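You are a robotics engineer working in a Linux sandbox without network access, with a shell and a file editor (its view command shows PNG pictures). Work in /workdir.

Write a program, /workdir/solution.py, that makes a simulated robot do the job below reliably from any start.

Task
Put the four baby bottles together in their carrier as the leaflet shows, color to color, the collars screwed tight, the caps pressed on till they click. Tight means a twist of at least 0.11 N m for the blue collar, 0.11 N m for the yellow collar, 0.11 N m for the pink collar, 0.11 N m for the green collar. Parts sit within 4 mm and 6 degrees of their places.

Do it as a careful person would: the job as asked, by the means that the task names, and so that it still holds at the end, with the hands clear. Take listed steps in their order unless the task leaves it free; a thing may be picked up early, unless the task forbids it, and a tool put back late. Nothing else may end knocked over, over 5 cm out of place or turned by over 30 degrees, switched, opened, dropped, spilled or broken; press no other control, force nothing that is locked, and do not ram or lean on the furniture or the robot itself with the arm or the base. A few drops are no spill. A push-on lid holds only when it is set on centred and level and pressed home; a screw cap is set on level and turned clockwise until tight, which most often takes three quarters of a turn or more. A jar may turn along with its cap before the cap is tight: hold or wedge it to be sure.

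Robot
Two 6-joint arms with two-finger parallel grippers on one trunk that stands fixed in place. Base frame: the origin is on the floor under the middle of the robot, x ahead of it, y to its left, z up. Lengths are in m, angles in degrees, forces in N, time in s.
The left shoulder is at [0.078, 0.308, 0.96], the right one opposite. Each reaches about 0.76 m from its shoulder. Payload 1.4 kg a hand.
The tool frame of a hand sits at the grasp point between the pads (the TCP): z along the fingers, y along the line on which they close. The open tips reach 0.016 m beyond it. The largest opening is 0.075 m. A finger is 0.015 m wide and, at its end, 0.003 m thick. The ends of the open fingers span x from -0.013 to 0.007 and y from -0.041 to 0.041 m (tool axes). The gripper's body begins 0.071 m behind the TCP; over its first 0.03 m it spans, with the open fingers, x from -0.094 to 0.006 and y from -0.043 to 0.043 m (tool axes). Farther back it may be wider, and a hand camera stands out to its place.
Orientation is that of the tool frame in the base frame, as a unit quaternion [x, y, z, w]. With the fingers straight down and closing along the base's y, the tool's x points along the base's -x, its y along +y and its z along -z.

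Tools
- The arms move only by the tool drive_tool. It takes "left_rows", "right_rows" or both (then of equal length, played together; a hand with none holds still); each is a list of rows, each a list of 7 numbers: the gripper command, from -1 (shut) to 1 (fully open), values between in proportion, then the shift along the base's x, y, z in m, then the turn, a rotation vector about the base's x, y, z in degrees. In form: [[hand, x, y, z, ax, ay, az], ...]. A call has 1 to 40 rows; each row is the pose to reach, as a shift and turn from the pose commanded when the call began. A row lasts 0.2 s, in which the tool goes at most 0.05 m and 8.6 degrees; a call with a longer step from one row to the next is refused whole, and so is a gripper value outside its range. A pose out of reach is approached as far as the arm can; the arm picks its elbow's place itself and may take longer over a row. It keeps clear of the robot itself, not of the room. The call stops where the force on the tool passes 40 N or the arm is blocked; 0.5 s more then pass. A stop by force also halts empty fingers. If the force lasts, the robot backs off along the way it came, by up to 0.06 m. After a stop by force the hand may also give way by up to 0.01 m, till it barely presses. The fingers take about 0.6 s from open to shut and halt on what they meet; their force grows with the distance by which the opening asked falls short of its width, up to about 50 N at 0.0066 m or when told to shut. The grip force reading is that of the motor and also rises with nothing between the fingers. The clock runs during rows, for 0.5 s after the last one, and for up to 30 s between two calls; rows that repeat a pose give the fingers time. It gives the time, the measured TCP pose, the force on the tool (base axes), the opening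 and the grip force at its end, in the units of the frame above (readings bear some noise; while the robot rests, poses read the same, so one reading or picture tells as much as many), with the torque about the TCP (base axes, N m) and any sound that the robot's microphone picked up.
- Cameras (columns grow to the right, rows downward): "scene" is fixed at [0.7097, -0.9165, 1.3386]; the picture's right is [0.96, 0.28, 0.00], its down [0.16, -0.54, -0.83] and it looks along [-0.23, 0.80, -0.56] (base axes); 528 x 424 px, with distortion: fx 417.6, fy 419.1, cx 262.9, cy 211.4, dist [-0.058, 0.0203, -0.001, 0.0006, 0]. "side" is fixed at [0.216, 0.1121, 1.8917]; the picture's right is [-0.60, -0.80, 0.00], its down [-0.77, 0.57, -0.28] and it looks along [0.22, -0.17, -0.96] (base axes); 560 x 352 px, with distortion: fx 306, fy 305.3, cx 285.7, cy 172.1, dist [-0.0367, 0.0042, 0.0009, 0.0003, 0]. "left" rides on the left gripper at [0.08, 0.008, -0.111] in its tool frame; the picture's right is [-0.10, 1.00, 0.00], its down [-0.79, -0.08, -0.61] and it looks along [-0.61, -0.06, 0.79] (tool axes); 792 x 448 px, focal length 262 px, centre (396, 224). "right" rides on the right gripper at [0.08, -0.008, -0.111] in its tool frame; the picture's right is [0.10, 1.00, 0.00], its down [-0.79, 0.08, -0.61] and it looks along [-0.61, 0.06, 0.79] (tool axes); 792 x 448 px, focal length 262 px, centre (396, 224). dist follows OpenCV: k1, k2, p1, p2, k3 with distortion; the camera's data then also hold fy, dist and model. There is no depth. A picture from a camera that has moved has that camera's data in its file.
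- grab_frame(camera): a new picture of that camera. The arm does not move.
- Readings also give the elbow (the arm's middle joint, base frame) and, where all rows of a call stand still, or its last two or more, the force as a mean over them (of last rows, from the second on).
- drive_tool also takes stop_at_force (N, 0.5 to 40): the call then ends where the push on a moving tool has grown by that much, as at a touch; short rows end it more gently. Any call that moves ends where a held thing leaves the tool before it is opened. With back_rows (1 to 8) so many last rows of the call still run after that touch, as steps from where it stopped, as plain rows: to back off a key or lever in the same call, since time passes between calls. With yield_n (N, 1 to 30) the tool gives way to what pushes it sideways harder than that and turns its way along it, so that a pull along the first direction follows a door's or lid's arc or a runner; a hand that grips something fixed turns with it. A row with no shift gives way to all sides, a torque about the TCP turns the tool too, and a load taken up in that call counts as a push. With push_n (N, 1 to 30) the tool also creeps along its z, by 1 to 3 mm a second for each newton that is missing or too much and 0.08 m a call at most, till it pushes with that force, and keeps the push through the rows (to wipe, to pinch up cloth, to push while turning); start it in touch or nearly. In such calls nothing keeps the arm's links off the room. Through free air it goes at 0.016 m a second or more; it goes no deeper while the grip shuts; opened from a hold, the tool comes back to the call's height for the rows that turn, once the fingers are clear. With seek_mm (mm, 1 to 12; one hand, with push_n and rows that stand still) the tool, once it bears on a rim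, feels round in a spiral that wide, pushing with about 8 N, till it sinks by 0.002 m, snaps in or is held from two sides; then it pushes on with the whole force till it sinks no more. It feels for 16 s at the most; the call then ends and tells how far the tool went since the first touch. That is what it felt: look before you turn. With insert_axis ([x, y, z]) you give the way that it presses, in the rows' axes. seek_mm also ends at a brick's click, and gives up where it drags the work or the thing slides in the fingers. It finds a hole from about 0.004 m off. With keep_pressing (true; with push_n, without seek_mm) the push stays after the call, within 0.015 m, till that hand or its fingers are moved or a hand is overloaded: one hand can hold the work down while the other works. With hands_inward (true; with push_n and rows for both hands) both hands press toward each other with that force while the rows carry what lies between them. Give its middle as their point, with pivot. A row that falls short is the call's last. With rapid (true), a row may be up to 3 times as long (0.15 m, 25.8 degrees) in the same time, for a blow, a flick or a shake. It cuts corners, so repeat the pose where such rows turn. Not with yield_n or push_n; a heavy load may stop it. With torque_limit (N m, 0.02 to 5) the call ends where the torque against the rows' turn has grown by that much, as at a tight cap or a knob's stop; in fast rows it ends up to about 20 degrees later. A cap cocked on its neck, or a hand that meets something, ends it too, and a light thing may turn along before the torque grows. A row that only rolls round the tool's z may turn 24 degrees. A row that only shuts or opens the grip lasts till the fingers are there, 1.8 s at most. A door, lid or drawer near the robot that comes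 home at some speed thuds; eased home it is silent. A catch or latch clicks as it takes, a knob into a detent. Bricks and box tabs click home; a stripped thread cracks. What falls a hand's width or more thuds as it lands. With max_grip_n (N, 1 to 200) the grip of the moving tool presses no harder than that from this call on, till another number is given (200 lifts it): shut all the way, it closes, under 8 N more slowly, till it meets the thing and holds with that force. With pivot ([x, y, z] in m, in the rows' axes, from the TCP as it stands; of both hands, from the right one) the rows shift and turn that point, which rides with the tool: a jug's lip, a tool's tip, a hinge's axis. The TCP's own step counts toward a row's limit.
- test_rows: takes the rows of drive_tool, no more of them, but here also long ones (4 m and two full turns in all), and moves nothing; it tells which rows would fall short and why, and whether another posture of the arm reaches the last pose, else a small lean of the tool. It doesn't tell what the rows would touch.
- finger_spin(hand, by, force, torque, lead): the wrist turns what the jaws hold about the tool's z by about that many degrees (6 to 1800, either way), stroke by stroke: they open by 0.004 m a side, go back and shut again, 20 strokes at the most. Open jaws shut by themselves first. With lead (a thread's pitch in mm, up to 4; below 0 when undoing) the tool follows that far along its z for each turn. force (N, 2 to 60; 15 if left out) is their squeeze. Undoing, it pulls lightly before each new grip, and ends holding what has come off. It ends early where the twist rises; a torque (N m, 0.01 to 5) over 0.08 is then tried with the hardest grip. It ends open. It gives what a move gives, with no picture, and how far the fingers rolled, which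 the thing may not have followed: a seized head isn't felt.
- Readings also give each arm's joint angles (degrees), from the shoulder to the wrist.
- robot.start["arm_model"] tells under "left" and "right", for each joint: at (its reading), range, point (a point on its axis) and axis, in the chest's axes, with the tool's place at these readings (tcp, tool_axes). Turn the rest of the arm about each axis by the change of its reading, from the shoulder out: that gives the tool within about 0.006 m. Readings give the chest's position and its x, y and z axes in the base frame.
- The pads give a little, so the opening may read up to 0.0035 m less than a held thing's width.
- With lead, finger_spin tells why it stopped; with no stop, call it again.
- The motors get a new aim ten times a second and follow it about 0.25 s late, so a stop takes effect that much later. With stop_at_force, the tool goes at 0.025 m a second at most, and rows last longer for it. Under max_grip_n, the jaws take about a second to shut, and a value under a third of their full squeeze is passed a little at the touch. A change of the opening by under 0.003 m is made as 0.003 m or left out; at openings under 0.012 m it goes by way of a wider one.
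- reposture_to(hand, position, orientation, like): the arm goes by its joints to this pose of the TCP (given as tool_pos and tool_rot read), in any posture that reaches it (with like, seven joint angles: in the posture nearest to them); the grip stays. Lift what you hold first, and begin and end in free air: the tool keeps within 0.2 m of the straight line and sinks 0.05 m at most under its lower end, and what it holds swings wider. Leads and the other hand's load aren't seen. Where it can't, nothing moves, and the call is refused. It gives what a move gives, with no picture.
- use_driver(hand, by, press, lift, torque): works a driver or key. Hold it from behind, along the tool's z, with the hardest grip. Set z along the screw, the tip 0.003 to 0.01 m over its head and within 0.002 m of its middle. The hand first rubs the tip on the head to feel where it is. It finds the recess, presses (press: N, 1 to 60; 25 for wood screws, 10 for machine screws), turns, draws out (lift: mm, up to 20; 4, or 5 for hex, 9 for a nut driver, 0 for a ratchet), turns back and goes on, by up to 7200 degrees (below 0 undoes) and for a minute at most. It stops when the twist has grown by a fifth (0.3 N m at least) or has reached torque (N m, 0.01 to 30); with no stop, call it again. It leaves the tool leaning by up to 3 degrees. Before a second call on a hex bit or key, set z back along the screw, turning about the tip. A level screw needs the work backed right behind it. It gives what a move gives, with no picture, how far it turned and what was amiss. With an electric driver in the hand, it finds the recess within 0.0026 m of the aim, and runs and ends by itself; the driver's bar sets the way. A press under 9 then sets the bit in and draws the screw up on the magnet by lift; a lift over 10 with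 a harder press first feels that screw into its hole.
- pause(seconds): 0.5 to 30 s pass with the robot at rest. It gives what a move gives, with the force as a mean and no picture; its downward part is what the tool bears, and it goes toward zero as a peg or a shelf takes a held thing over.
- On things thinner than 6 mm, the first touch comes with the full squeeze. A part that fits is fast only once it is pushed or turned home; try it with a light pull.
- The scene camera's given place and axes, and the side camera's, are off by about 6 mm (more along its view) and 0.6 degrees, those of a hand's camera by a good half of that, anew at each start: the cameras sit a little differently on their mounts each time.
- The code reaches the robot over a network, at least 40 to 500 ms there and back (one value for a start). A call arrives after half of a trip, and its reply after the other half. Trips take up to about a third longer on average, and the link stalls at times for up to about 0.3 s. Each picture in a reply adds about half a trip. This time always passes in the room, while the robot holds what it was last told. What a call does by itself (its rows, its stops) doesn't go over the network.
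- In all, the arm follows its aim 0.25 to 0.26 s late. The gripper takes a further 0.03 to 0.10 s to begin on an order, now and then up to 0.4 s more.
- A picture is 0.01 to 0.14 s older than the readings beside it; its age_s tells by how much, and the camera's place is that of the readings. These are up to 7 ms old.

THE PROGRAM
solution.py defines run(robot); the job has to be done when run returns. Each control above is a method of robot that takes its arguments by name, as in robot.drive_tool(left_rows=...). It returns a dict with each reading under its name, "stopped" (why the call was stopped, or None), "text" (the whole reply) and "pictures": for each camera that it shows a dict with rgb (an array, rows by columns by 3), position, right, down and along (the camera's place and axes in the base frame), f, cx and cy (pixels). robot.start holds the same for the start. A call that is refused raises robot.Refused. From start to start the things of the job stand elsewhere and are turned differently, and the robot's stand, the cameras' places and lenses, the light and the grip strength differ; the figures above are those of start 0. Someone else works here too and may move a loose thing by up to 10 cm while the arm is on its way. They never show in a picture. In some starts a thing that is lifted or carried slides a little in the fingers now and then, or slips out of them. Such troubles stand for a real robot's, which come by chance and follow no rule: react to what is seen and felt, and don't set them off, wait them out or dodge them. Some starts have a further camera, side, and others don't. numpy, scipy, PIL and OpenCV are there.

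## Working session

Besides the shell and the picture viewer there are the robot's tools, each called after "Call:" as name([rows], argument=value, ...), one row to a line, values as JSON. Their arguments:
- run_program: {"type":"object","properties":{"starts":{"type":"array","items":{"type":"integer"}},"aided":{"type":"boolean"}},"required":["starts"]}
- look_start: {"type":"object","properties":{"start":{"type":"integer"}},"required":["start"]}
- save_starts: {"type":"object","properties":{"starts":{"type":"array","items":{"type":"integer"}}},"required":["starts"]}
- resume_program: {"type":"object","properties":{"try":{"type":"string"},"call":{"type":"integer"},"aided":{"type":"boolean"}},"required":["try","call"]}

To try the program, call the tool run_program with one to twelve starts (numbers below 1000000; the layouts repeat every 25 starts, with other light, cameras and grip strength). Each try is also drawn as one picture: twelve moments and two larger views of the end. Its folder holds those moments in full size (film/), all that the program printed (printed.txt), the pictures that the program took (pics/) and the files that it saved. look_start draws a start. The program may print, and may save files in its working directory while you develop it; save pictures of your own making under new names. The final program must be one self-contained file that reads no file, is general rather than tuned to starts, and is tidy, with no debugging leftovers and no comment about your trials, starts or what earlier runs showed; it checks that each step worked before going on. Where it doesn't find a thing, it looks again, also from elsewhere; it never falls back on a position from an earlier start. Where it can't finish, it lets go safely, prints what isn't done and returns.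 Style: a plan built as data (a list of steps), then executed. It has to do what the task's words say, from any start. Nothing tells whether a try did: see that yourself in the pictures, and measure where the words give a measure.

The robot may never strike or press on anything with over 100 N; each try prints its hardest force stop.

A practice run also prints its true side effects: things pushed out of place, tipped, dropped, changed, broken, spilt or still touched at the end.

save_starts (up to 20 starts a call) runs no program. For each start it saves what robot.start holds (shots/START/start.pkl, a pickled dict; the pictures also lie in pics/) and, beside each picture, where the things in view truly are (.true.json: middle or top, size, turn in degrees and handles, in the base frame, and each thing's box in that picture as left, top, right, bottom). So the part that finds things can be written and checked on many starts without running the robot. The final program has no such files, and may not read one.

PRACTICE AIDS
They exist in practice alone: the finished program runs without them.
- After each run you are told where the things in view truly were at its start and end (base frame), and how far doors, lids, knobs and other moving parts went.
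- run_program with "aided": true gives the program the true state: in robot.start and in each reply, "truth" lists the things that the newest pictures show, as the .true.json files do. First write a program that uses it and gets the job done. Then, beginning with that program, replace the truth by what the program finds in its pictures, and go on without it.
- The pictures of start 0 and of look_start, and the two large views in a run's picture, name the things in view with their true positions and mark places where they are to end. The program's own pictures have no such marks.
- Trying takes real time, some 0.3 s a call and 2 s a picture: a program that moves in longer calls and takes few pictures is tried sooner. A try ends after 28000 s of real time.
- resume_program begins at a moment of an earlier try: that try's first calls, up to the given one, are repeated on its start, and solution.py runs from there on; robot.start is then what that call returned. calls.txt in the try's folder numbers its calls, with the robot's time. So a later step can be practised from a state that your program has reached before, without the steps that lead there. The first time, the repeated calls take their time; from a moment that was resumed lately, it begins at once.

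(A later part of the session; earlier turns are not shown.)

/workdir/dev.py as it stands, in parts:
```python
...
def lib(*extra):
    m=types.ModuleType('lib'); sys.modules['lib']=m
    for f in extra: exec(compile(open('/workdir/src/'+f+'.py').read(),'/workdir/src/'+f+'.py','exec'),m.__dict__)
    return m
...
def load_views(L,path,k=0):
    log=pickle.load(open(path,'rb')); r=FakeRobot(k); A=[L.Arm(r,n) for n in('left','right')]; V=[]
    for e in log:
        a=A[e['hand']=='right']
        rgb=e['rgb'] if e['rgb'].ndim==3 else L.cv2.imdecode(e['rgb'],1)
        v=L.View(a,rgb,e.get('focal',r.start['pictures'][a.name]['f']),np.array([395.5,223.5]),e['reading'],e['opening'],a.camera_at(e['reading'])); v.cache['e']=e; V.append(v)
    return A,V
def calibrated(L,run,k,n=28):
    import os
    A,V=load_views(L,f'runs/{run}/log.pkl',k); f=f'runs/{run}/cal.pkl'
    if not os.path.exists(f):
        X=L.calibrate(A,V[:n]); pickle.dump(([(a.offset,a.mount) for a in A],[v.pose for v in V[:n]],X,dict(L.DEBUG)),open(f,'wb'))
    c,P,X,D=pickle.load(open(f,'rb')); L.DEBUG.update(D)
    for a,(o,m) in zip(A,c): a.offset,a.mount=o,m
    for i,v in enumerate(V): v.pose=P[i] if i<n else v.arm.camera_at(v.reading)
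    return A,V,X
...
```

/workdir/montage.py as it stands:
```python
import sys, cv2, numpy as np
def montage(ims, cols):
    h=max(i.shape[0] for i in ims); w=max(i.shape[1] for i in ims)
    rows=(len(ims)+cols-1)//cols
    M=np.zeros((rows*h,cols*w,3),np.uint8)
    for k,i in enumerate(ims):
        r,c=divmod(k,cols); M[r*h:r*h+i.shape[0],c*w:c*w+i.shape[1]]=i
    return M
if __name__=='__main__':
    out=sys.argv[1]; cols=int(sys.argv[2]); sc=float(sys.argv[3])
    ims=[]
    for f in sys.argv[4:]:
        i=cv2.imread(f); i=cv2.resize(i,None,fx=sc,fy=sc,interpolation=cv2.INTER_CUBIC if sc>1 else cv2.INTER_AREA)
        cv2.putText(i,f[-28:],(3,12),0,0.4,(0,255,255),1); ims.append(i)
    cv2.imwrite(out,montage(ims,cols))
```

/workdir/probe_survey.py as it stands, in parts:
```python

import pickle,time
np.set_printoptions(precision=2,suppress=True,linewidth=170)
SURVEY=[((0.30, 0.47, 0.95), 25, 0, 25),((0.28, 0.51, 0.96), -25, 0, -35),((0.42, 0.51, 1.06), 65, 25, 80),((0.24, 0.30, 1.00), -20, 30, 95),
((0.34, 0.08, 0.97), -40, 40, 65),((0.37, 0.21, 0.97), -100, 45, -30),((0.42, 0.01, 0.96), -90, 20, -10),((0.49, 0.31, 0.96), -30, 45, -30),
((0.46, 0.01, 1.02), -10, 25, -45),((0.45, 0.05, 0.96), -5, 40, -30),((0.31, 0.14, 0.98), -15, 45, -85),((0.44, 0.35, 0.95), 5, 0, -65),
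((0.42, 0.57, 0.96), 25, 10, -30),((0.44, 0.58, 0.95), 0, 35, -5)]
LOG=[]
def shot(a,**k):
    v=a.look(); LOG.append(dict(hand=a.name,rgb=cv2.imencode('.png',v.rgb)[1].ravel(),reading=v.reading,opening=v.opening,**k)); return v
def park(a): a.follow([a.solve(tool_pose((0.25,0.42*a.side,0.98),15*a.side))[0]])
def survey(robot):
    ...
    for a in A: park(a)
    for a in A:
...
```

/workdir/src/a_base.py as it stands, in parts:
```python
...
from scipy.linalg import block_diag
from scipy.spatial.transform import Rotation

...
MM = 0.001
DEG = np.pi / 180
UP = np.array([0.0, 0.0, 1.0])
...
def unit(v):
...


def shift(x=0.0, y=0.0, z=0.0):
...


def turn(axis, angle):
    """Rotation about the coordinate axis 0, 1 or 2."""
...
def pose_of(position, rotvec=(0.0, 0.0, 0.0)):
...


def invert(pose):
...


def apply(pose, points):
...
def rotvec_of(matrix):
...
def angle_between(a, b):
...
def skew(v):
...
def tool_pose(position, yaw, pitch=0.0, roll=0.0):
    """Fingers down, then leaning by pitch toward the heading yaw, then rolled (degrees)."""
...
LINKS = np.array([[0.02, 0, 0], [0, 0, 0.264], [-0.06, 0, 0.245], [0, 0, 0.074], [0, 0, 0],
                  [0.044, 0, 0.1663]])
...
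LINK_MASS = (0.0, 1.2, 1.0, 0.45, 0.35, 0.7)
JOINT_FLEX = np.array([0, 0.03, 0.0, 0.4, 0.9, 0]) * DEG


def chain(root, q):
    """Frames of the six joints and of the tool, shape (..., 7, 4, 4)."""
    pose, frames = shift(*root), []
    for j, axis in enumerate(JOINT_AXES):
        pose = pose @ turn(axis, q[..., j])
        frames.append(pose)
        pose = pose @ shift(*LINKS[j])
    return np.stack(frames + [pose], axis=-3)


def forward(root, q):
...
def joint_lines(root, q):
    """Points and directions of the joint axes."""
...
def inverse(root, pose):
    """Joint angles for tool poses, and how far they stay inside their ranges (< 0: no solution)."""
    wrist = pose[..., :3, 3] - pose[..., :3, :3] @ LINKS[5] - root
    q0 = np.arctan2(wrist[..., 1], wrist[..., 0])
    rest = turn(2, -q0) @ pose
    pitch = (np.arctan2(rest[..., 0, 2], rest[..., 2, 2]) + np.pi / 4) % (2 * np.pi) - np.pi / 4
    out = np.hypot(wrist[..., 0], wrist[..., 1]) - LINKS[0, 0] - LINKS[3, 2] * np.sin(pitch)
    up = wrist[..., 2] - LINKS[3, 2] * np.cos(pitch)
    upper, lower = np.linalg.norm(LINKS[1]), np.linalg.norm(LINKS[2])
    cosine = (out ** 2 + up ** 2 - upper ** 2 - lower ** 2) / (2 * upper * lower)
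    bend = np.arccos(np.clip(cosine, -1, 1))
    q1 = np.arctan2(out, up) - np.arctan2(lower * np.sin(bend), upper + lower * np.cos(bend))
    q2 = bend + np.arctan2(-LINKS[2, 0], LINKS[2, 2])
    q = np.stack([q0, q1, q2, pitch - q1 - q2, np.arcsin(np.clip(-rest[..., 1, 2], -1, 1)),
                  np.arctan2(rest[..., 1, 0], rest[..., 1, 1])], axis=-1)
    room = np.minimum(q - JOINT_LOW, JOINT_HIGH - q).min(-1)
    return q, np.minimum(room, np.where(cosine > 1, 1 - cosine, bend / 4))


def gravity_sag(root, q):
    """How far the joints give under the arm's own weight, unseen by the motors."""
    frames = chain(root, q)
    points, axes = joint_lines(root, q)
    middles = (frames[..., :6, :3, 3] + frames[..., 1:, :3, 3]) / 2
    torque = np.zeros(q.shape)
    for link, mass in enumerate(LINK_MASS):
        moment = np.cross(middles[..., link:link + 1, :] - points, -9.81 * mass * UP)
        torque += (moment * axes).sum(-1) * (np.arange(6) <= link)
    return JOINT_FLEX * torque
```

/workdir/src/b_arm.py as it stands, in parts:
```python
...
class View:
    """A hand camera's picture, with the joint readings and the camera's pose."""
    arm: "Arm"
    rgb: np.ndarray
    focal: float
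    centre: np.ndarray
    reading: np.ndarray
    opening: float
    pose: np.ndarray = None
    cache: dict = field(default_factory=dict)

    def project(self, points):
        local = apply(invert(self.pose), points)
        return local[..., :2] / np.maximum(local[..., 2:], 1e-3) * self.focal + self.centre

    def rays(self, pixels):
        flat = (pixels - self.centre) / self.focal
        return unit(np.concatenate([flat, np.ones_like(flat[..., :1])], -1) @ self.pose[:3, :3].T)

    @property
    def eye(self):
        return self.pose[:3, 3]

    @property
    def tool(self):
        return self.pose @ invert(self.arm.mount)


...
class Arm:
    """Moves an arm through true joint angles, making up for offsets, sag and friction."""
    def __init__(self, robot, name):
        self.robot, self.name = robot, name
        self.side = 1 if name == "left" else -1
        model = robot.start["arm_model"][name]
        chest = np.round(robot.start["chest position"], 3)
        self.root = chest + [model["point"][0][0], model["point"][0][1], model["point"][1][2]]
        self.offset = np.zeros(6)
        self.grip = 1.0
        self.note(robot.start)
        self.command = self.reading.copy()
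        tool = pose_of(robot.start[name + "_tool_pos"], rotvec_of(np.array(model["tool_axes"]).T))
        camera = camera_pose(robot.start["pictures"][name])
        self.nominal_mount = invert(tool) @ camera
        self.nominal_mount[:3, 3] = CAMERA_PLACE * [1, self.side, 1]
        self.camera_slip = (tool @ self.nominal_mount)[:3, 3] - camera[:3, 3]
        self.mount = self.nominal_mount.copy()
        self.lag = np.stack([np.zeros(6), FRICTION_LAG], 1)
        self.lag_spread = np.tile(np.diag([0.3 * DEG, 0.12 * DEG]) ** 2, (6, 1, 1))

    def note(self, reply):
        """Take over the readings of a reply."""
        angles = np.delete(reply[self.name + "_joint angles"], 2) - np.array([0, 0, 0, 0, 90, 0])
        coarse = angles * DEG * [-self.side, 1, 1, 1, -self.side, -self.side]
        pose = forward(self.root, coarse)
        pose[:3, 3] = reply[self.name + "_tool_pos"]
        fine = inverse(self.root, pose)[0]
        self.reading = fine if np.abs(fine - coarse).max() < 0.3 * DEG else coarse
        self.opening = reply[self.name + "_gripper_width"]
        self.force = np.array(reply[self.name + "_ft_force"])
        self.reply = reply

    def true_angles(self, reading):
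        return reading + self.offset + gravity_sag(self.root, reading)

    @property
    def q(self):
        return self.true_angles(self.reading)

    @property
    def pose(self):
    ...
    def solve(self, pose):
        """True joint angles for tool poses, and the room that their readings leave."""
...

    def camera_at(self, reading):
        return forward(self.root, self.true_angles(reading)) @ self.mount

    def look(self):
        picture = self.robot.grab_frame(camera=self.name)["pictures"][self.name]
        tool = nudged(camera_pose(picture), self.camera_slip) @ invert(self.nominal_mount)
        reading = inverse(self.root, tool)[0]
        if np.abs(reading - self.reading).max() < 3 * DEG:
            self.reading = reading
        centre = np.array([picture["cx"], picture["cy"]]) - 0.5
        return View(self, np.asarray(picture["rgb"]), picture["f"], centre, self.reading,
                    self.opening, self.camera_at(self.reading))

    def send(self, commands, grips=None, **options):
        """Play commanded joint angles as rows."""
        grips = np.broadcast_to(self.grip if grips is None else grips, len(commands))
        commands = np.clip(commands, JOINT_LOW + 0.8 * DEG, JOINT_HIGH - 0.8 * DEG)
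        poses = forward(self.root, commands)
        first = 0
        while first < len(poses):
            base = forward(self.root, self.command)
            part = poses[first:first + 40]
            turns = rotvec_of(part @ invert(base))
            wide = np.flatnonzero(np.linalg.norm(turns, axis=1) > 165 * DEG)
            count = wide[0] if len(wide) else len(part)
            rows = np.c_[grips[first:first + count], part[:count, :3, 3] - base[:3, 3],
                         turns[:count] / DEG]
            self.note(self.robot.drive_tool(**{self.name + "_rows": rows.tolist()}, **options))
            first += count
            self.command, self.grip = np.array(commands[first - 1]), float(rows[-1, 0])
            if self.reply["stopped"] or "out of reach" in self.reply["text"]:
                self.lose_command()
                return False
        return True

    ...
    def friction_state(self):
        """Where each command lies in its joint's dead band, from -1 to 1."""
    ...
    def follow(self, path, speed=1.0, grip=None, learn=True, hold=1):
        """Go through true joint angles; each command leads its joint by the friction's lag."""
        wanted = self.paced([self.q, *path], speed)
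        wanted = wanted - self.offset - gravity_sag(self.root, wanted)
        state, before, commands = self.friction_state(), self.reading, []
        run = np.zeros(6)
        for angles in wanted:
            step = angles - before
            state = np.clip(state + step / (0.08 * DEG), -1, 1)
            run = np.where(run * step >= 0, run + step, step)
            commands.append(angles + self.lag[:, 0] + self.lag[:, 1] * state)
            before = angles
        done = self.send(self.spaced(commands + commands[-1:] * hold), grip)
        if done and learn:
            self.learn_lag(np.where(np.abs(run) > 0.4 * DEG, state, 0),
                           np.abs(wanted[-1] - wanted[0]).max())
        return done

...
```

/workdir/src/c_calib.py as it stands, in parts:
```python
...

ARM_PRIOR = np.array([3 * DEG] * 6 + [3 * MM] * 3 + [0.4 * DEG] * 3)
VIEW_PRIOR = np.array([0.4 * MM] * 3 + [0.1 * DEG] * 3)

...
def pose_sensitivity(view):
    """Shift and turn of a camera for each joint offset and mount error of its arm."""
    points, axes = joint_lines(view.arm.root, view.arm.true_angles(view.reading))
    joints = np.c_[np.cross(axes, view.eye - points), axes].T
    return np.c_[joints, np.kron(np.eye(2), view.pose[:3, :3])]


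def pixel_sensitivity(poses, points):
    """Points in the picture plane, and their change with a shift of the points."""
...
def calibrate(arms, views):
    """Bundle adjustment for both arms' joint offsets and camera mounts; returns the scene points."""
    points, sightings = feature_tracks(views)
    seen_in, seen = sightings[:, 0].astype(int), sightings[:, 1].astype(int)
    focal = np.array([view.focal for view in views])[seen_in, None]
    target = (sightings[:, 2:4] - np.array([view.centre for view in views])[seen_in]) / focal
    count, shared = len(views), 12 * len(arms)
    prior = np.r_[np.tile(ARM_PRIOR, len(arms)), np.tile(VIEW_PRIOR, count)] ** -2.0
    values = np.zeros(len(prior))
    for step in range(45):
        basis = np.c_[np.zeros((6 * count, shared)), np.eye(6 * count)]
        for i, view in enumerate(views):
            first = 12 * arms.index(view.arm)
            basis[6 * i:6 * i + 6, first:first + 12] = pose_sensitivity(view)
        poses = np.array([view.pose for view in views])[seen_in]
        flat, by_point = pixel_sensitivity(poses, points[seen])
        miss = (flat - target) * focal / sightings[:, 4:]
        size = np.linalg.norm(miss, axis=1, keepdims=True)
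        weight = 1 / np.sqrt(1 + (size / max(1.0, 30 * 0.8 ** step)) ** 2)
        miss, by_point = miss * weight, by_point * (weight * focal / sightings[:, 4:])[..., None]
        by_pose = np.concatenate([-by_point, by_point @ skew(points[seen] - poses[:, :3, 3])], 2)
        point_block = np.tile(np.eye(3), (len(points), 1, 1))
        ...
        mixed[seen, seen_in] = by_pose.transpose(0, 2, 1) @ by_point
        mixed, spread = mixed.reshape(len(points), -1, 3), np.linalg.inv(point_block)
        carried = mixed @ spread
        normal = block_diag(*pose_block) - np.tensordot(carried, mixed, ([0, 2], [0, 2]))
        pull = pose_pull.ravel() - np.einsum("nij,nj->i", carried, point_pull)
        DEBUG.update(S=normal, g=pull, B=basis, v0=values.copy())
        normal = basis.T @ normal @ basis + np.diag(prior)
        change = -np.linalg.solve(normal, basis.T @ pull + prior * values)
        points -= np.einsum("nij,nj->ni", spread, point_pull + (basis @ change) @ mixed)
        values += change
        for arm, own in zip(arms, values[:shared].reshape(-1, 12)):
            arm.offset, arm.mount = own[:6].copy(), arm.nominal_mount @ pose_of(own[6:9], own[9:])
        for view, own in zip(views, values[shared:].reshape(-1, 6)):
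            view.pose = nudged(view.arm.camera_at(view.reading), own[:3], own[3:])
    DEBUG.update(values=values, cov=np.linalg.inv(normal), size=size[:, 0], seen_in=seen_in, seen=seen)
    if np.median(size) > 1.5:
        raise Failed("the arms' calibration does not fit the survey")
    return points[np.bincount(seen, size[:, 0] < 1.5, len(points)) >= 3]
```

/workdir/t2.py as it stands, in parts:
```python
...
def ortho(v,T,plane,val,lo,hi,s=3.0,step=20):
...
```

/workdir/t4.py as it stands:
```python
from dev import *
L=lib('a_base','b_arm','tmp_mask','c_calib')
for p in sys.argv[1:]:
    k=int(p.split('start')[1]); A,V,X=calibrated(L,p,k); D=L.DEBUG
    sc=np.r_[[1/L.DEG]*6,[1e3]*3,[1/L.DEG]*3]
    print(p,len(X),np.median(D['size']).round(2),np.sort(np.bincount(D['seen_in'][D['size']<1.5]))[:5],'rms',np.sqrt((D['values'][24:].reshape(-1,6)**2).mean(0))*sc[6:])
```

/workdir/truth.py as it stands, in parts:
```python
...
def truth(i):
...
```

```bash
cd /workdir && python - <<'EOF'
s=open('src/a_base.py').read()
s=s.replace('''JOINT_FLEX = np.array([0, 0.03, 0.0, 0.4, 0.9, 0]) * DEG
''','''JOINT_FLEX = np.array([0, 0.053, 0.118, 0.278, 0.68, 0.1]) * DEG
JOINT_PLAY = np.array([0, 0.195, 0, 0.062, 0.025, 0.054]) * DEG
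JOINT_LASH = np.array([0.116, 0.047, 0.066, 0.056, 0.05, 0.03]) * DEG
''')
s=s.replace("pose, frames = shift(*root), []","pose, frames = root, []")
s=s.replace('''    wrist = pose[..., :3, 3] - pose[..., :3, :3] @ LINKS[5] - root
''','''    pose = invert(root) @ pose
    wrist = pose[..., :3, 3] - pose[..., :3, :3] @ LINKS[5]
''')
s=s.replace("    return JOINT_FLEX * torque","    return JOINT_FLEX * torque + JOINT_PLAY * np.tanh(torque / 0.03)")
open('src/a_base.py','w').write(s)
s=open('src/b_arm.py').read()
s=s.replace('''    reading: np.ndarray
    opening: float
''','''    angles: np.ndarray
    opening: float
''').replace("with the joint readings and","with the joint angles (less their offsets) and")
s=s.replace('''        self.root = chest + [model["point"][0][0], model["point"][0][1], model["point"][1][2]]
''','''        self.nominal_root = pose_of(chest + [*model["point"][0][:2], model["point"][1][2]])
        self.root = self.nominal_root.copy()
''')
s=s.replace('''        pose = forward(self.root, coarse)
''','''        pose = forward(self.nominal_root, coarse)
''').replace("fine = inverse(self.root, pose)[0]","fine = inverse(self.nominal_root, pose)[0]")
s=s.replace('''    def true_angles(self, reading):
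        return reading + self.offset + gravity_sag(self.root, reading)

    @property
    def q(self):
        return self.true_angles(self.reading)
''','''    @property
    def q(self):
        """The true joint angles."""
        return (self.reading + self.offset + gravity_sag(self.root, self.reading)
                - JOINT_LASH * self.friction_state())
''')
s=s.replace('''    def camera_at(self, reading):
        return forward(self.root, self.true_angles(reading)) @ self.mount
''','''    def camera_at(self, angles):
        return forward(self.root, angles + self.offset) @ self.mount
''')
s=s.replace("reading = inverse(self.root, tool)[0]","reading = inverse(self.nominal_root, tool)[0]")
s=s.replace('''        return View(self, np.asarray(picture["rgb"]), picture["f"], centre, self.reading,
                    self.opening, self.camera_at(self.reading))''','''        return View(self, np.asarray(picture["rgb"]), picture["f"], centre, self.q - self.offset,
                    self.opening, self.pose @ self.mount)''')
s=s.replace("poses = forward(self.root, commands)","poses = forward(self.nominal_root, commands)").replace("base = forward(self.root, self.command)","base = forward(self.nominal_root, self.command)")
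s=s.replace("commands.append(angles + self.lag[:, 0] + self.lag[:, 1] * state)","commands.append(angles + self.lag[:, 0] + (self.lag[:, 1] + JOINT_LASH) * state)")
s=s.replace("state, before, commands = self.friction_state(), self.reading, []","state, commands = self.friction_state(), []\n        before = self.reading - JOINT_LASH * state")
open('src/b_arm.py','w').write(s)
s=open('src/c_calib.py').read()
s=s.replace('''ARM_PRIOR = np.array([3 * DEG] * 6 + [3 * MM] * 3 + [0.4 * DEG] * 3)
VIEW_PRIOR = np.array([0.4 * MM] * 3 + [0.1 * DEG] * 3)''','''ARM_PRIOR = np.repeat([2.5 * DEG, 2.5 * DEG, 3.2 * MM, 0.25 * DEG, 1.2 * MM, 0.18 * DEG], 3)
VIEW_PRIOR = np.repeat([0.2 * MM, 0.05 * DEG], 3)''')
s=s.replace('''for each joint offset and mount error of its arm."""
    points, axes = joint_lines(view.arm.root, view.arm.true_angles(view.reading))
    joints = np.c_[np.cross(axes, view.eye - points), axes].T
    return np.c_[joints, np.kron(np.eye(2), view.pose[:3, :3])]''','''for each error of its arm's joints, mount and foot."""
    points, axes = joint_lines(view.arm.root, view.angles + view.arm.offset)
    joints = np.c_[np.cross(axes, view.eye - points), axes].T
    foot = np.eye(6)
    foot[:3, 3:] = -skew(view.eye - points[0])
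    return np.c_[joints, np.kron(np.eye(2), view.pose[:3, :3]), foot]''')
s=s.replace("for both arms' joint offsets and camera mounts; returns","for the arms' joint offsets, camera mounts and feet; returns")
s=s.replace("12 * len(arms)","18 * len(arms)").replace("first = 12 *","first = 18 *").replace("first + 12]","first + 18]").replace("reshape(-1, 12)","reshape(-1, 18)")
s=s.replace('''            arm.offset, arm.mount = own[:6].copy(), arm.nominal_mount @ pose_of(own[6:9], own[9:])
''','''            arm.offset = own[:6].copy()
            arm.mount = arm.nominal_mount @ pose_of(own[6:9], own[9:12])
            arm.root = arm.nominal_root @ pose_of(own[12:15], own[15:])
''').replace("camera_at(view.reading)","camera_at(view.angles)")
open('src/c_calib.py','w').write(s)
s=open('dev.py').read()
s=s.replace('''        v=L.View(a,rgb,e.get('focal',r.start['pictures'][a.name]['f']),np.array([395.5,223.5]),e['reading'],e['opening'],a.camera_at(e['reading']))''','''        if 'angles' not in e:
            d=e['reading']-last.get(a.name,a.solve(L.tool_pose((0.25,0.42*a.side,0.98),15*a.side))[0]); last[a.name]=e['reading']
            e['angles']=e['reading']+L.gravity_sag(a.root,e['reading'])-L.JOINT_LASH*np.clip(d/.002,-1,1)
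        v=L.View(a,rgb,261.6,np.array([395.5,223.5]),e['angles'],e['opening'],a.camera_at(e['angles']))''').replace("; V=[]\n","; V=[]; last={}\n")
s=s.replace("[(a.offset,a.mount) for a in A]","[(a.offset,a.mount,a.root) for a in A]").replace("for a,(o,m) in zip(A,c): a.offset,a.mount=o,m","for a,o in zip(A,c): a.offset,a.mount,a.root=o").replace("camera_at(v.reading)","camera_at(v.angles)")
s+='''
DEV=['011_start16','011_start21']+[f'012_start{k}' for k in range(100,112)]
def layout(p): return int(p.split('start')[1])%25
'''
open('dev.py','w').write(s)
s=open('probe_survey.py').read().replace("reading=v.reading","angles=v.angles"); open('probe_survey.py','w').write(s)
EOF
sed -i 's/\[24:\]/[36:]/' t4.py; rm runs/*/cal.pkl; export OMP_NUM_THREADS=1; python t4.py 011_start16 012_start10{0,1,2,3,4,5} & python t4.py 011_start21 012_start1{06,07,08,09,10,11}; wait
```

```text
011_start16 1070 0.33 [  9  15  32 127 219] rms [0.06 0.07 0.07 0.03 0.03 0.04]
012_start100 788 0.34 [  0  16  57  59 103] rms [0.06 0.08 0.05 0.03 0.02 0.03]
012_start101 1014 0.34 [ 13  23  87 122 133] rms [0.12 0.1  0.09 0.03 0.04 0.04]
012_start102 943 0.33 [ 30  69  70  80 133] rms [0.09 0.11 0.09 0.04 0.04 0.04]
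012_start103 668 0.32 [ 3 25 48 61 85] rms [0.08 0.07 0.07 0.03 0.04 0.03]
012_start104 826 0.35 [  0   1  24  89 131] rms [0.12 0.11 0.14 0.05 0.07 0.04]
012_start105 821 0.32 [ 17  78  85 125 127] rms [0.1  0.09 0.08 0.03 0.04 0.03]
011_start21 959 0.34 [ 19  38  54  84 119] rms [0.1  0.1  0.15 0.08 0.07 0.05]
012_start106 645 0.32 [ 0  6 14 63 65] rms [0.06 0.08 0.07 0.03 0.03 0.05]
012_start107 954 0.32 [  0  31  45  99 140] rms [0.07 0.08 0.07 0.03 0.02 0.03]
012_start108 1056 0.35 [ 25  87 115 140 152] rms [0.08 0.09 0.06 0.03 0.03 0.06]
012_start109 898 0.34 [ 25  68  97  99 105] rms [0.08 0.08 0.07 0.03 0.03 0.05]
012_start110 921 0.34 [  8  51  83 109 130] rms [0.06 0.1  0.06 0.03 0.04 0.04]
012_start111 665 0.35 [  0   1  54  92 112] rms [0.08 0.09 0.1  0.05 0.06 0.03]
```

```bash
cd /workdir
cat > t7.py <<'EOF'
from dev import *
L=lib('a_base','b_arm','tmp_mask','c_calib'); from lib import *
from montage import montage
from t2 import ortho
from lib import *
ims=[]
for p,k,idx in(('011_start16',16,(32,37)),):
    A,V,X=calibrated(L,p,k)
    for i in idx: ims.append(ortho(V[i],V[i].tool,0,6,(-85,-95),(85,35),s=4.6,step=10))
cv2.imwrite('tmp/a.png',montage(ims,2))
EOF
sed -i 's/^L=lib.*$/if __name__=="__main__": L=lib("a_base","b_arm","tmp_mask","c_calib")\nfrom lib import */' t2.py; python t7.py
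```

```text
(no output)
```

View /workdir/tmp/a.png

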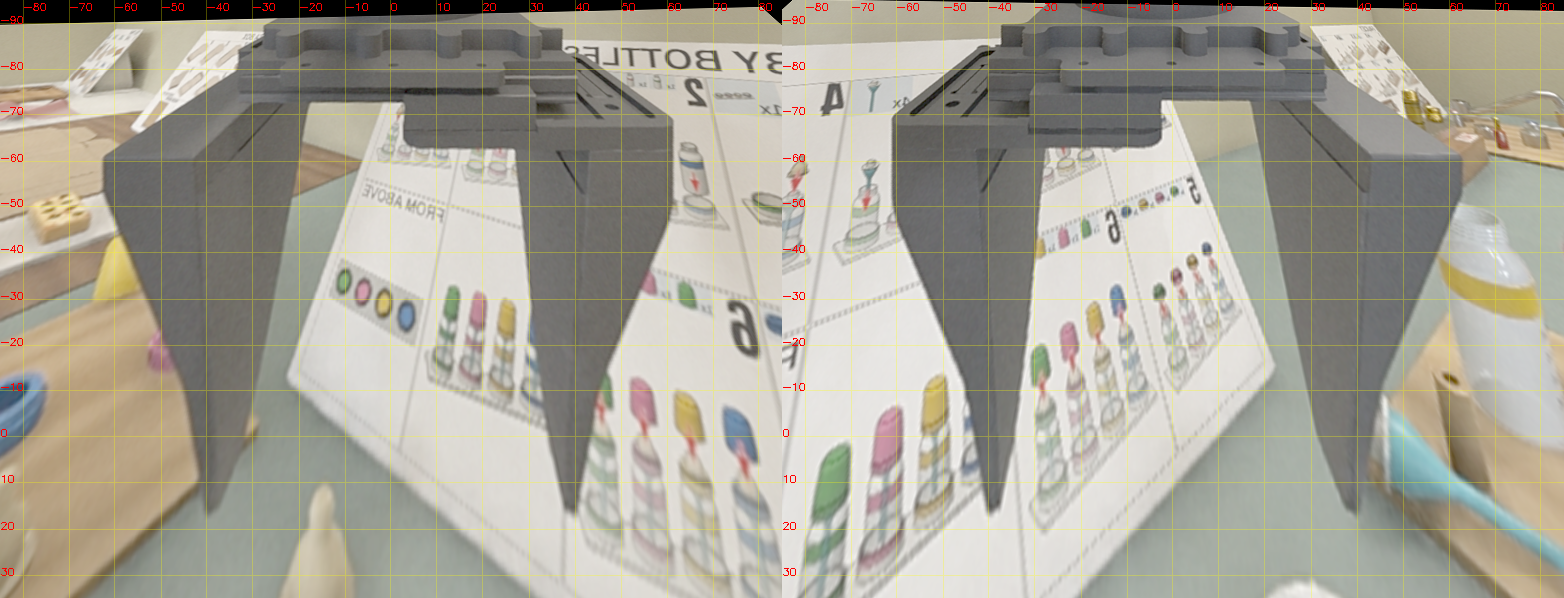

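```bash
cd /workdir && cat > src/d_shapes.py <<'EOF'


# ---------------------------------------------------------------- solid shapes

class Lathe:
    """A body of revolution about z. Its section runs from the bottom over the outside to the top,
    as rows of radius, height (mm) and whether that ring shows as an edge."""

    CELL = 0.5 * MM
    RIM = 0.03

    def __init__(self, section):
        section = np.array(section, float)
        self.corners, self.shows = section[:, :2] * MM, section[:, 2] > 0
        self.radius, self.height = self.corners.max(0)
        self.middle = np.array([0, 0, self.height / 2])
        self.reach = np.hypot(self.radius, self.height / 2)
        steps = np.roll(self.corners, -1, 0) - self.corners
        self.normals = unit(steps[:, ::-1] * [1, -1])
        counts = np.ceil(np.linalg.norm(steps, axis=1) / (3 * MM)).astype(int)
        counts[(self.corners[:, 0] == 0) & (steps[:, 0] == 0)] = 0
        self.face = np.repeat(np.arange(len(steps)), counts)
        share = np.concatenate([(np.arange(n) + 0.5) / max(n, 1) for n in counts])
        self.skin = self.corners[self.face] + share[:, None] * steps[self.face]
        grid = np.stack(np.meshgrid(np.arange(0, self.radius + self.RIM, self.CELL),
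                                    np.arange(-self.RIM, self.height + self.RIM, self.CELL),
                                    indexing="ij"), -1)
        offsets, steps = grid[:, :, None] - self.corners[counts > 0], steps[counts > 0]
        along = np.clip((offsets * steps).sum(-1) / (steps ** 2).sum(-1), 0, 1)
        self.field = np.linalg.norm(offsets - along[..., None] * steps, axis=-1).min(-1)
        inside = np.zeros(self.field.shape, np.uint8)
        polygon = (self.corners + [0, self.RIM])[:, ::-1] / self.CELL
        cv2.fillPoly(inside, [np.round(16 * polygon).astype(np.int32)], 1, shift=4)
        self.field[inside > 0] *= -1

    def distance(self, points):
        i = np.hypot(points[..., 0], points[..., 1]) / self.CELL + 0.5
        j = (points[..., 2] + self.RIM) / self.CELL + 0.5
        rows, columns = self.field.shape
        return self.field[np.minimum(i, rows - 1).astype(int), np.clip(j, 0, columns - 1).astype(int)]

    @staticmethod
    def spun(section, angle):
        """Points of the section, turned about the axis."""
        return np.stack(np.broadcast_arrays(section[..., 0] * np.cos(angle),
                                            section[..., 0] * np.sin(angle), section[..., 1]), -1)

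    def surface(self, spacing, low=-1.0, high=1.0):
        """Points spread over the surface between two heights."""
        rings = np.r_[self.skin[::max(1, round(spacing / (3 * MM)))], self.corners]
        return np.concatenate([
            self.spun(ring, np.linspace(0, 2 * np.pi, int(6.3 * ring[0] / spacing) + 1, False) + k)
            for k, ring in enumerate(rings) if low <= ring[1] <= high])

    def contour(self, eye):
        """Points and directions of the edges and outlines that face an eye."""
        angle = np.linspace(0, 2 * np.pi, 40, endpoint=False)[:, None]
        rings = self.spun(self.corners, angle)
        facing = [((eye - rings) * self.spun(normals, angle)).sum(-1) > 0
                  for normals in (self.normals, np.roll(self.normals, 1, 0))]
        shown = (facing[0] != facing[1]) | (facing[0] & self.shows)
        shown &= (self.corners[:, 0] > 10 * MM) | (np.arange(40)[:, None] % 2 == 0)
        rings = rings[shown & (self.corners[:, 0] > 0)]
        points, directions = [rings], [unit(np.cross(UP, rings))]
        normals = self.normals[self.face]
        cosine = ((self.skin - [0, eye[2]]) * normals).sum(1) / (
            normals[:, 0] * np.hypot(eye[0], eye[1]) + 1e-12)
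        limb = np.abs(cosine) < 1
        for side in (-1, 1):
            angle = np.arctan2(eye[1], eye[0]) + side * np.arccos(cosine[limb])
            points.append(self.spun(self.skin[limb], angle))
            directions.append(self.spun(normals[limb, ::-1] * [-1, 1], angle))
        return np.concatenate(points), np.concatenate(directions)


class Tray:
    """A rectangular plate (mm) with a row of like bodies standing on it."""

    def __init__(self, size, body=None, places=()):
        self.half = np.array(size) * MM / 2
        self.body, self.places = body, np.reshape(places, (-1, 3)) * MM
        self.middle = self.half * UP
        self.reach = np.linalg.norm(self.half)
        corners = np.array([[-1, -1, 2], [1, -1, 2], [1, 1, 2], [-1, 1, 2]]) * self.half
        steps = np.roll(corners, -1, 0) - corners
        counts = (np.linalg.norm(steps, axis=1) / (6 * MM)).astype(int)
        self.rim = np.concatenate([corner + step * (np.arange(n)[:, None] + 0.5) / n
                                   for corner, step, n in zip(corners, steps, counts)])
        self.along = np.repeat(unit(steps), counts, 0)

    def distance(self, points):
        out = (np.abs(points - self.middle) - self.half).max(-1)
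        for place in self.places:
            out = np.minimum(out, self.body.distance(points - place))
        return out

    def surface(self, spacing):
        x, y = (np.linspace(-h, h, int(2 * h / spacing) + 2) for h in self.half[:2])
        top = np.stack(np.meshgrid(x, y, 2 * self.half[2]), -1).reshape(-1, 3)
        return np.concatenate([top] + [self.body.surface(spacing) + place for place in self.places])

    def contour(self, eye):
        near = ((eye - self.rim) * np.cross(self.along, UP)).sum(1) > 0
        points, directions = [self.rim, self.rim[near] * [1, 1, 0]], [self.along, self.along[near]]
        for place in self.places:
            more = self.body.contour(eye - place)
            points.append(more[0] + place)
            directions.append(more[1])
        return np.concatenate(points), np.concatenate(directions)


SHAPES = {
    "bottle": Lathe([(0, 0, 0), (24, 0, 0), (26, 2, 0), (26, 64, 1), (26, 82, 1), (26, 88, 0), (23, 97, 0), (18, 103, 0),
                     (18, 118, 1), (15.5, 118, 1), (15.5, 103, 0), (24, 88, 0), (24, 3, 0), (0, 3, 0)]),
    "tube": Lathe([(0, 0, 0), (3.5, 0, 1), (3.5, 70, 0), (14, 95, 0), (14, 99, 0), (18, 99, 1), (18, 101.5, 1),
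                   (9, 101.5, 0), (9, 114, 1), (0, 114, 0)]),
    "nipple": Lathe([(0, 0, 0), (17.5, 0, 1), (17.5, 2.5, 1), (13, 2.5, 0), (12.5, 10, 0), (10, 18, 0), (5, 26, 0),
                     (5, 40, 0), (3, 42, 0), (0, 42, 0)]),
    "collar": Lathe([(19, 0, 1), (24, 0, 1), (24, 11.5, 0), (21.5, 12, 0), (21.5, 16, 0), (20.5, 19, 1), (13.3, 19, 1),
                     (13.3, 17, 0), (19, 17, 0)]),
    "cap": Lathe([(22, 0, 1), (23.7, 0, 1), (22.5, 40, 0), (19.5, 49, 1), (0, 50, 0), (0, 48, 0), (21, 46, 0)]),
    "carrier": Tray((330, 90, 6), Lathe([(28.5, 0, 0), (33, 0, 0), (33, 16, 1), (33, 26, 1), (33, 30, 0), (28.5, 30, 1)]),
                    [(x, 0, 6) for x in (-120, -40, 40, 120)]),
}


@dataclass(eq=False)
class Thing:
    """A part or a piece of the workplace, with its pose (origin at the middle of its foot)."""
    kind: str
    colour: str
    pose: np.ndarray = None

    @property
    def shape(self):
        return SHAPES[self.kind]

    @property
    def middle(self):
        return apply(self.pose, self.shape.middle)

    @property
    def tilt(self):
        return angle_between(self.pose[:3, 2], UP)

    def __str__(self):
        return f"{self.colour} {self.kind}"


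# ---------------------------------------------------------------- the hand (tool axes)

def block(*levels):
    """Corners of a convex block, from levels of z, x from, x to, y from and y to (mm)."""
    return MM * np.array([(x, y, level[0]) for level in levels for x in level[1:3] for y in level[3:]])


FINGER = (block((16.5, -5.5, 6.3, 0, 2.5), (-12, -30, 6.3, 0, 8)),
          block((-12, -30, 6.3, 0, 8), (-38, -54, 6.3, 0, 19)),
          block((-38, -54, 6.3, 0, 19), (-52, -88, 6.3, 0, 24), (-70, -88, 6.3, 0, 24)))
PALM = (block((-62, -94, 6.3, -38, 38), (-88, -94, 6.3, -44, 44)),
        block((-88, -96, -14, -30, 30), (-195, -74, -14, -30, 30)))
LENS = (block((-106, 70, 101, -19, 19), (-136, 70, 101, -19, 19)),
        block((-119, -14, 70, -12, 12), (-127, -14, 70, -12, 12)))
BLOCK_PLANES = [np.unique(ConvexHull(corners).equations.round(6), axis=0) for corners in FINGER + PALM]


def hand_hides(view, points, margin=2 * MM):
    """Whether the hand lies between its own camera and the points."""
    eye, ends = view.arm.mount[:3, 3], apply(invert(view.tool), points)
    hidden = np.zeros(len(points), bool)
    for k, planes in enumerate(BLOCK_PLANES):
        for side in (-1, 1) if k < len(FINGER) else (1,):
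            normals = planes[:, :3] * [1, side, 1]
            room = margin - planes[:, 3] + planes[:, 1] * view.opening / 2 * (k < len(FINGER))
            room, rate = room - normals @ eye, (ends - eye) @ normals.T + 1e-12
            enter = np.where(rate < 0, room / rate, 0).max(1)
            hidden |= enter < np.where(rate > 0, room / rate, 1).min(1).clip(max=1)
    return hidden


def own_hand_mask(view, margin):
    """The pixels that the camera's own hand covers, and so many more around them."""
    mask = np.zeros(view.rgb.shape[:2], np.uint8)
    fingers = [(corners + [0, view.opening / 2, 0]) * [1, side, 1] for corners in FINGER for side in (-1, 1)]
    for corners in fingers + list(PALM):
        pixels = view.project(apply(view.tool, corners)).clip(-5000, 5000)
        cv2.fillConvexPoly(mask, cv2.convexHull(np.round(pixels).astype(np.int32)), 1)
    return cv2.dilate(mask, np.ones((2 * margin + 1, 2 * margin + 1), np.uint8))
EOF
cat > src/e_fit.py <<'EOF'


# ---------------------------------------------------------------- fitting shapes to edges

EDGE_COLOURS = np.array([[0.25, 0.4, 0.15], [0.9, -0.9, 0], [0.35, 0.35, -0.7]], np.float32)


def sample(image, pixels):
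    """Interpolated values of a picture at pixels of shape (n, m, 2)."""
    return cv2.remap(image, pixels.astype(np.float32), None, cv2.INTER_LINEAR,
                     borderMode=cv2.BORDER_REPLICATE)


def blocked(thing, eye, points, margin):
    """Whether a thing lies between an eye and the points."""
    hidden = np.zeros(len(points), bool)
    back = invert(thing.pose)
    points = apply(back, points)
    rays = unit(apply(back, eye) - points)
    to_middle = thing.shape.middle - points
    nearest = (to_middle * rays).sum(1)
    chord = (thing.shape.reach + 2 * MM) ** 2 - (to_middle ** 2).sum(1) + nearest ** 2
    chord = np.sqrt(np.maximum(chord, 0))
    near = np.flatnonzero((chord > 0) & (nearest + chord > 2 * MM))
    if len(near):
        first = np.maximum(nearest - chord, 2 * MM + 2 * max(margin, 0))[near]
        steps = first[:, None] + (nearest[near] + chord[near] - first)[:, None] * np.linspace(0, 1, 36) ** 1.4
        path = points[near, None] + rays[near, None] * steps[..., None]
        hidden[near] = thing.shape.distance(path).min(1) < margin
    return hidden


def in_sight(view, points, others=()):
    """Whether points lie in the picture, hidden neither by the hand nor by other things."""
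    pixels = view.project(points)
    seen = (pixels > 4).all(1) & (pixels < 2 * view.centre - 4).all(1)
    seen[seen] = ~hand_hides(view, points[seen])
    for other in others:
        seen[seen] = ~blocked(other, view.eye, points[seen], 0.6 * MM)
    return seen


def in_the_way(view, thing, others):
    """The other things that may hide some of a thing."""
    ray = thing.middle - view.eye
    found = []
    for other in others:
        if other is not thing and other.pose is not None and other.kind != "board":
            share = np.clip((other.middle - view.eye) @ ray / (ray @ ray), 0, 1)
            apart = np.linalg.norm(view.eye + share * ray - other.middle)
            if apart < other.shape.reach + share * thing.shape.reach:
                found.append(other)
    return found


def visible_contour(view, thing, others):
    """Points and directions (the thing's axes) of the edges that a view shows."""
    points, directions = thing.shape.contour(apply(invert(thing.pose), view.eye))
    world = apply(thing.pose, points)
    seen = in_sight(view, world, in_the_way(view, thing, others))
    seen[seen] = ~blocked(thing, view.eye, world[seen], -0.45 * MM)
    return points[seen], directions[seen]


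def edge_offsets(view, pixels, normals, spread):
    """Distance along each normal to the likeliest edge, and that edge's contrast."""
    if "smooth" not in view.cache:
        view.cache["smooth"] = cv2.GaussianBlur(view.rgb, (0, 0), 0.6)
    half = int(2 * spread + 2.5)
    steps = np.arange(-half, half + 1)
    lines = pixels[:, None] + normals[:, None] * steps[:, None]
    sideways = 1.3 * normals[:, None, ::-1] * [1, -1]
    colours = sum(sample(view.cache["smooth"], lines + k * sideways).astype(np.float32)
                  for k in (-1, 0, 1)) / 3
    contrast = np.linalg.norm((colours[:, 2:] - colours[:, :-2]) @ EDGE_COLOURS.T, axis=2)
    contrast /= colours.mean((1, 2))[:, None] + 25
    before, here, after = contrast[:, :-2], contrast[:, 1:-1], contrast[:, 2:]
    offsets = steps[2:-2] + 0.5 * (after - before) / np.maximum(2 * here - before - after, 1e-6)
    peaks = np.where((here >= before) & (here > after), here, 0)
    best = (np.sqrt(peaks) * np.exp(-0.5 * (offsets / spread) ** 2)).argmax(1)
    rows = np.arange(len(best))
    return offsets[rows, best].clip(-half, half), peaks[rows, best]


@dataclass
class Fit:
    """A fitted pose, the share of its edges that the pictures bear out, and its uncertainty."""
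    pose: np.ndarray
    support: float
    edges: int
    spread: np.ndarray


def fit_edges(thing, views, others, leeway, slack=3.0, rounds=8):
    """Move a thing until its edges lie on those in the pictures.

    leeway: how far its middle and its turn (base axes) may stray; slack: search range in pixels."""
    start, moved = thing.pose, Thing(thing.kind, thing.colour, thing.pose)
    others = [other for other in others if other is not thing]
    prior = np.linalg.inv(leeway) if np.ndim(leeway) == 2 else np.diag(np.asarray(leeway) ** -2.0)
    for k, spread in enumerate(np.geomspace(slack, 1.0, rounds)):
        if k % 3 == 0:
            contours = [visible_contour(view, moved, others) for view in views]
        middle = moved.middle
        normal, backed, count = prior.copy(), 0.0, 0
        pull = -prior @ np.r_[middle - thing.middle, rotvec_of(moved.pose @ invert(start))]
        for view, (points, directions) in zip(views, contours):
            if not len(points):
                continue
            points = apply(moved.pose, points)
            flat, slopes = pixel_sensitivity(view.pose, points)
            along = np.einsum("nij,nj->ni", slopes, directions @ moved.pose[:3, :3].T)
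            across = unit(along)[:, ::-1] * [1, -1]
            offsets, contrast = edge_offsets(view, flat * view.focal + view.centre, across, spread)
            by_shift = np.einsum("ni,nij->nj", across, slopes) * view.focal
            rows = np.c_[by_shift, np.cross(points - middle, by_shift)]
            clear = contrast ** 2 / (contrast ** 2 + 0.06 ** 2)
            weight = clear / (1 + (offsets / (0.6 * spread)) ** 2)
            normal += (rows.T * weight) @ rows
            pull += rows.T @ (weight * offsets)
            backed += (clear * np.exp(-0.5 * (offsets / 0.8) ** 2)).sum()
            count += len(points)
        step = np.linalg.solve(normal, pull)
        moved.pose = shift(*(middle + step[:3])) @ pose_of((0, 0, 0), step[3:]) @ shift(*-middle) @ moved.pose
    return Fit(moved.pose, backed / max(count, 1), count, np.linalg.inv(normal))
EOF
sed -i 's/^from scipy.spatial.transform import Rotation/from scipy.spatial import ConvexHull\n&/' src/a_base.py
cat > src/debug.py <<'EOF'

DEBUG={}
def overlay(view,things,c,half,size=320,others=None):
    z=unit(c-view.eye); x=unit(np.cross(z,UP)); R=np.array([x,np.cross(z,x),z]).T; f=size/2/half*np.linalg.norm(c-view.eye)
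    H=np.array([[view.focal,0,view.centre[0]],[0,view.focal,view.centre[1]],[0,0,1]])@view.pose[:3,:3].T@R@np.linalg.inv([[f,0,size/2],[0,f,size/2],[0,0,1]])
    im=cv2.warpPerspective(view.rgb[...,::-1],H,(size,size),flags=cv2.INTER_CUBIC|cv2.WARP_INVERSE_MAP)
    for t in things:
        if t.pose is None: continue
        p=apply(t.pose,visible_contour(view,t,things if others is None else others)[0]); u=(p-view.eye)@R; u=u[:,:2]/u[:,2:]*f+size/2
        for a,b in u.clip(-99,9999): cv2.circle(im,(int(a*4),int(b*4)),3,(0,0,255),-1,cv2.LINE_AA,2)
    return im
EOF
cat >> dev.py <<'EOF'
def true_things(L,k):
    from truth import truth
    out=[]
    for t in truth(k):
        n=t['name']; kind=[x for x in('carrier','tube','nipple','collar','cap','bottle') if x in n][0]
        col=n.split()[0] if n.split()[0] in('blue','yellow','pink','green') else {'carrier':'white','tube':'teal','nipple':'beige'}[kind]
        th=L.Thing(kind,col); th.pose=L.shift(*t['centre'])@L.turn(2,t['yaw']*L.DEG)@L.shift(*-th.shape.middle)
        if kind=='carrier': th.pose[2,3]=.74
        th.t=t; out.append(th)
    return out
def near_views(L,V,th,n=8):
    s=[]
    for v in V:
        P=L.apply(th.pose,th.shape.surface(.015)); s.append(L.in_sight(v,P).mean()**2/np.linalg.norm(v.eye-th.middle))
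    return [V[i] for i in np.argsort(s)[::-1][:n] if s[i]>0]
EOF
cat > t8.py <<'EOF'
from dev import *
L=lib('a_base','b_arm','debug','c_calib','d_shapes','e_fit'); from lib import *
from montage import montage
H={}; ims=[]
for p in DEV[:2]:
    k=layout(p); A,V,X=calibrated(L,p,k); T=true_things(L,k); V=[v for i,v in enumerate(V) if i<28 or 'c' in v.cache['e']]
    for th in T:
        if th.t['tilt']!=0 or (th.kind=='nipple' and th.middle[0]<.38): continue
        vs=near_views(L,V,th,10); t=time.time(); f=fit_edges(th,vs,[o for o in T if o.t['tilt']==0],[5*MM]*2+[1*MM]+[.3*DEG]*2+[2*DEG])
        print(k,th,(f.pose-th.pose)[:3,3]*1000,round(f.support,2),f.edges,round(time.time()-t,2)); th.pose=f.pose
        S=th.shape if th.kind!='carrier' else th.shape.body
        r,h=np.meshgrid(np.arange(0,S.radius+.006,.0002),np.arange(-.005 if th.kind!='carrier' else -.008,S.height+.005,.0002))
        acc=H.setdefault(th.kind,np.zeros((2,)+r.shape))
        for v in vs:
            dist=np.linalg.norm(v.eye-th.middle); g=cv2.GaussianBlur(v.rgb.astype(np.float32),(0,0),.6); gx=cv2.Sobel(g,-1,1,0)@EDGE_COLOURS.T; gy=cv2.Sobel(g,-1,0,1)@EDGE_COLOURS.T
            for place in (th.shape.places if th.kind=='carrier' else [0]):
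              for a in np.arange(0,6.28,.26):
                P=apply(th.pose,Lathe.spun(np.stack([r,h],-1),a)+place); u=v.project(P); t2=v.project(P+1e-4*apply(th.pose,np.array([-np.sin(a),np.cos(a),0]))-1e-4*th.pose[:3,3])-u; t2=unit(t2)
                e=np.linalg.norm(sample(gx,u)*t2[...,1:]-sample(gy,u)*t2[...,:1],axis=-1)-np.linalg.norm(sample(gx,u)*t2[...,:1]+sample(gy,u)*t2[...,1:],axis=-1); w=dist**-4*((u>0).all(-1)&(u<[791,447]).all(-1))
                acc[0]+=w*np.tanh(e/100); acc[1]+=w
pan=[]
for k,acc in H.items():
    m=acc[0]/acc[1]; m=cv2.applyColorMap(np.uint8(np.clip(m/m.max(),0,1)*255),cv2.COLORMAP_TURBO); z=1.5 if m.shape[0]>400 else 2; m=cv2.resize(m,None,fx=z,fy=z)[::-1].copy(); h0=5 if k!='carrier' else 8
    S=SHAPES[k] if k!='carrier' else SHAPES[k].body; px=lambda c:(int(c[0]*5*z),int(m.shape[0]-(c[1]+h0)*5*z))
    for x in range(0,130,5): cv2.putText(m,str(x),(0,px((0,x))[1]+3),0,.35,(255,255,255),1); cv2.putText(m,str(x),(px((x,0))[0]-4,9),0,.35,(255,255,255),1)
    cv2.polylines(m,[np.array([px(c) for c in S.corners*1000])],True,(255,255,255),1); pan.append((k,m))
d=dict(pan); pad=lambda a,h,w:np.pad(a,((0,h-a.shape[0]),(0,w-a.shape[1]),(0,0)))
col=lambda ks:pad(np.vstack([pad(d[k],d[k].shape[0],max(d[j].shape[1] for j in ks)) for k in ks]),1000,max(d[j].shape[1] for j in ks))
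cv2.imwrite('tmp/a.png',np.hstack([col(['bottle']),col(['tube']),col(['cap','collar']),col(['nipple','carrier'])]))
EOF
python t8.py
```

```text
16 white carrier [ 0.94  2.35 -1.23] 0.36 6893 0.31
16 yellow bottle [ 0.26  4.49 -1.34] 0.29 1952 0.1
16 teal tube [-0.04 -1.36 -1.47] 0.22 1384 0.09
16 pink bottle [-0.3   3.64 -2.07] 0.38 2073 0.11
16 beige nipple [ 2.76  0.99 -1.65] 0.26 1016 0.06
16 green bottle [ 0.52  3.73 -1.85] 0.39 2113 0.1
16 beige nipple [ 3.6   3.87 -3.87] 0.42 1002 0.06
16 blue collar [ 1.72  1.61 -0.61] 0.29 1601 0.07
16 blue cap [ 1.15 -0.55 -0.48] 0.12 1199 0.07
21 white carrier [-0.06 -0.85  0.99] 0.15 6616 0.32
21 blue bottle [-0.05  0.59 -0.7 ] 0.1 2147 0.09
21 yellow bottle [-2.15 -0.47  0.36] 0.13 2063 0.1
21 beige nipple [-0.56  0.38 -0.11] 0.07 1002 0.06
21 green bottle [0.71 0.59 0.61] 0.09 2239 0.1
21 beige nipple [-0.58 -1.29  0.26] 0.09 1018 0.09
21 blue collar [-0.03 -0.91 -0.38] 0.1 1584 0.07
21 blue cap [0.13 0.11 0.33] 0.07 1230 0.05
21 yellow collar [-0.27 -0.22 -0.09] 0.13 1662 0.07
```

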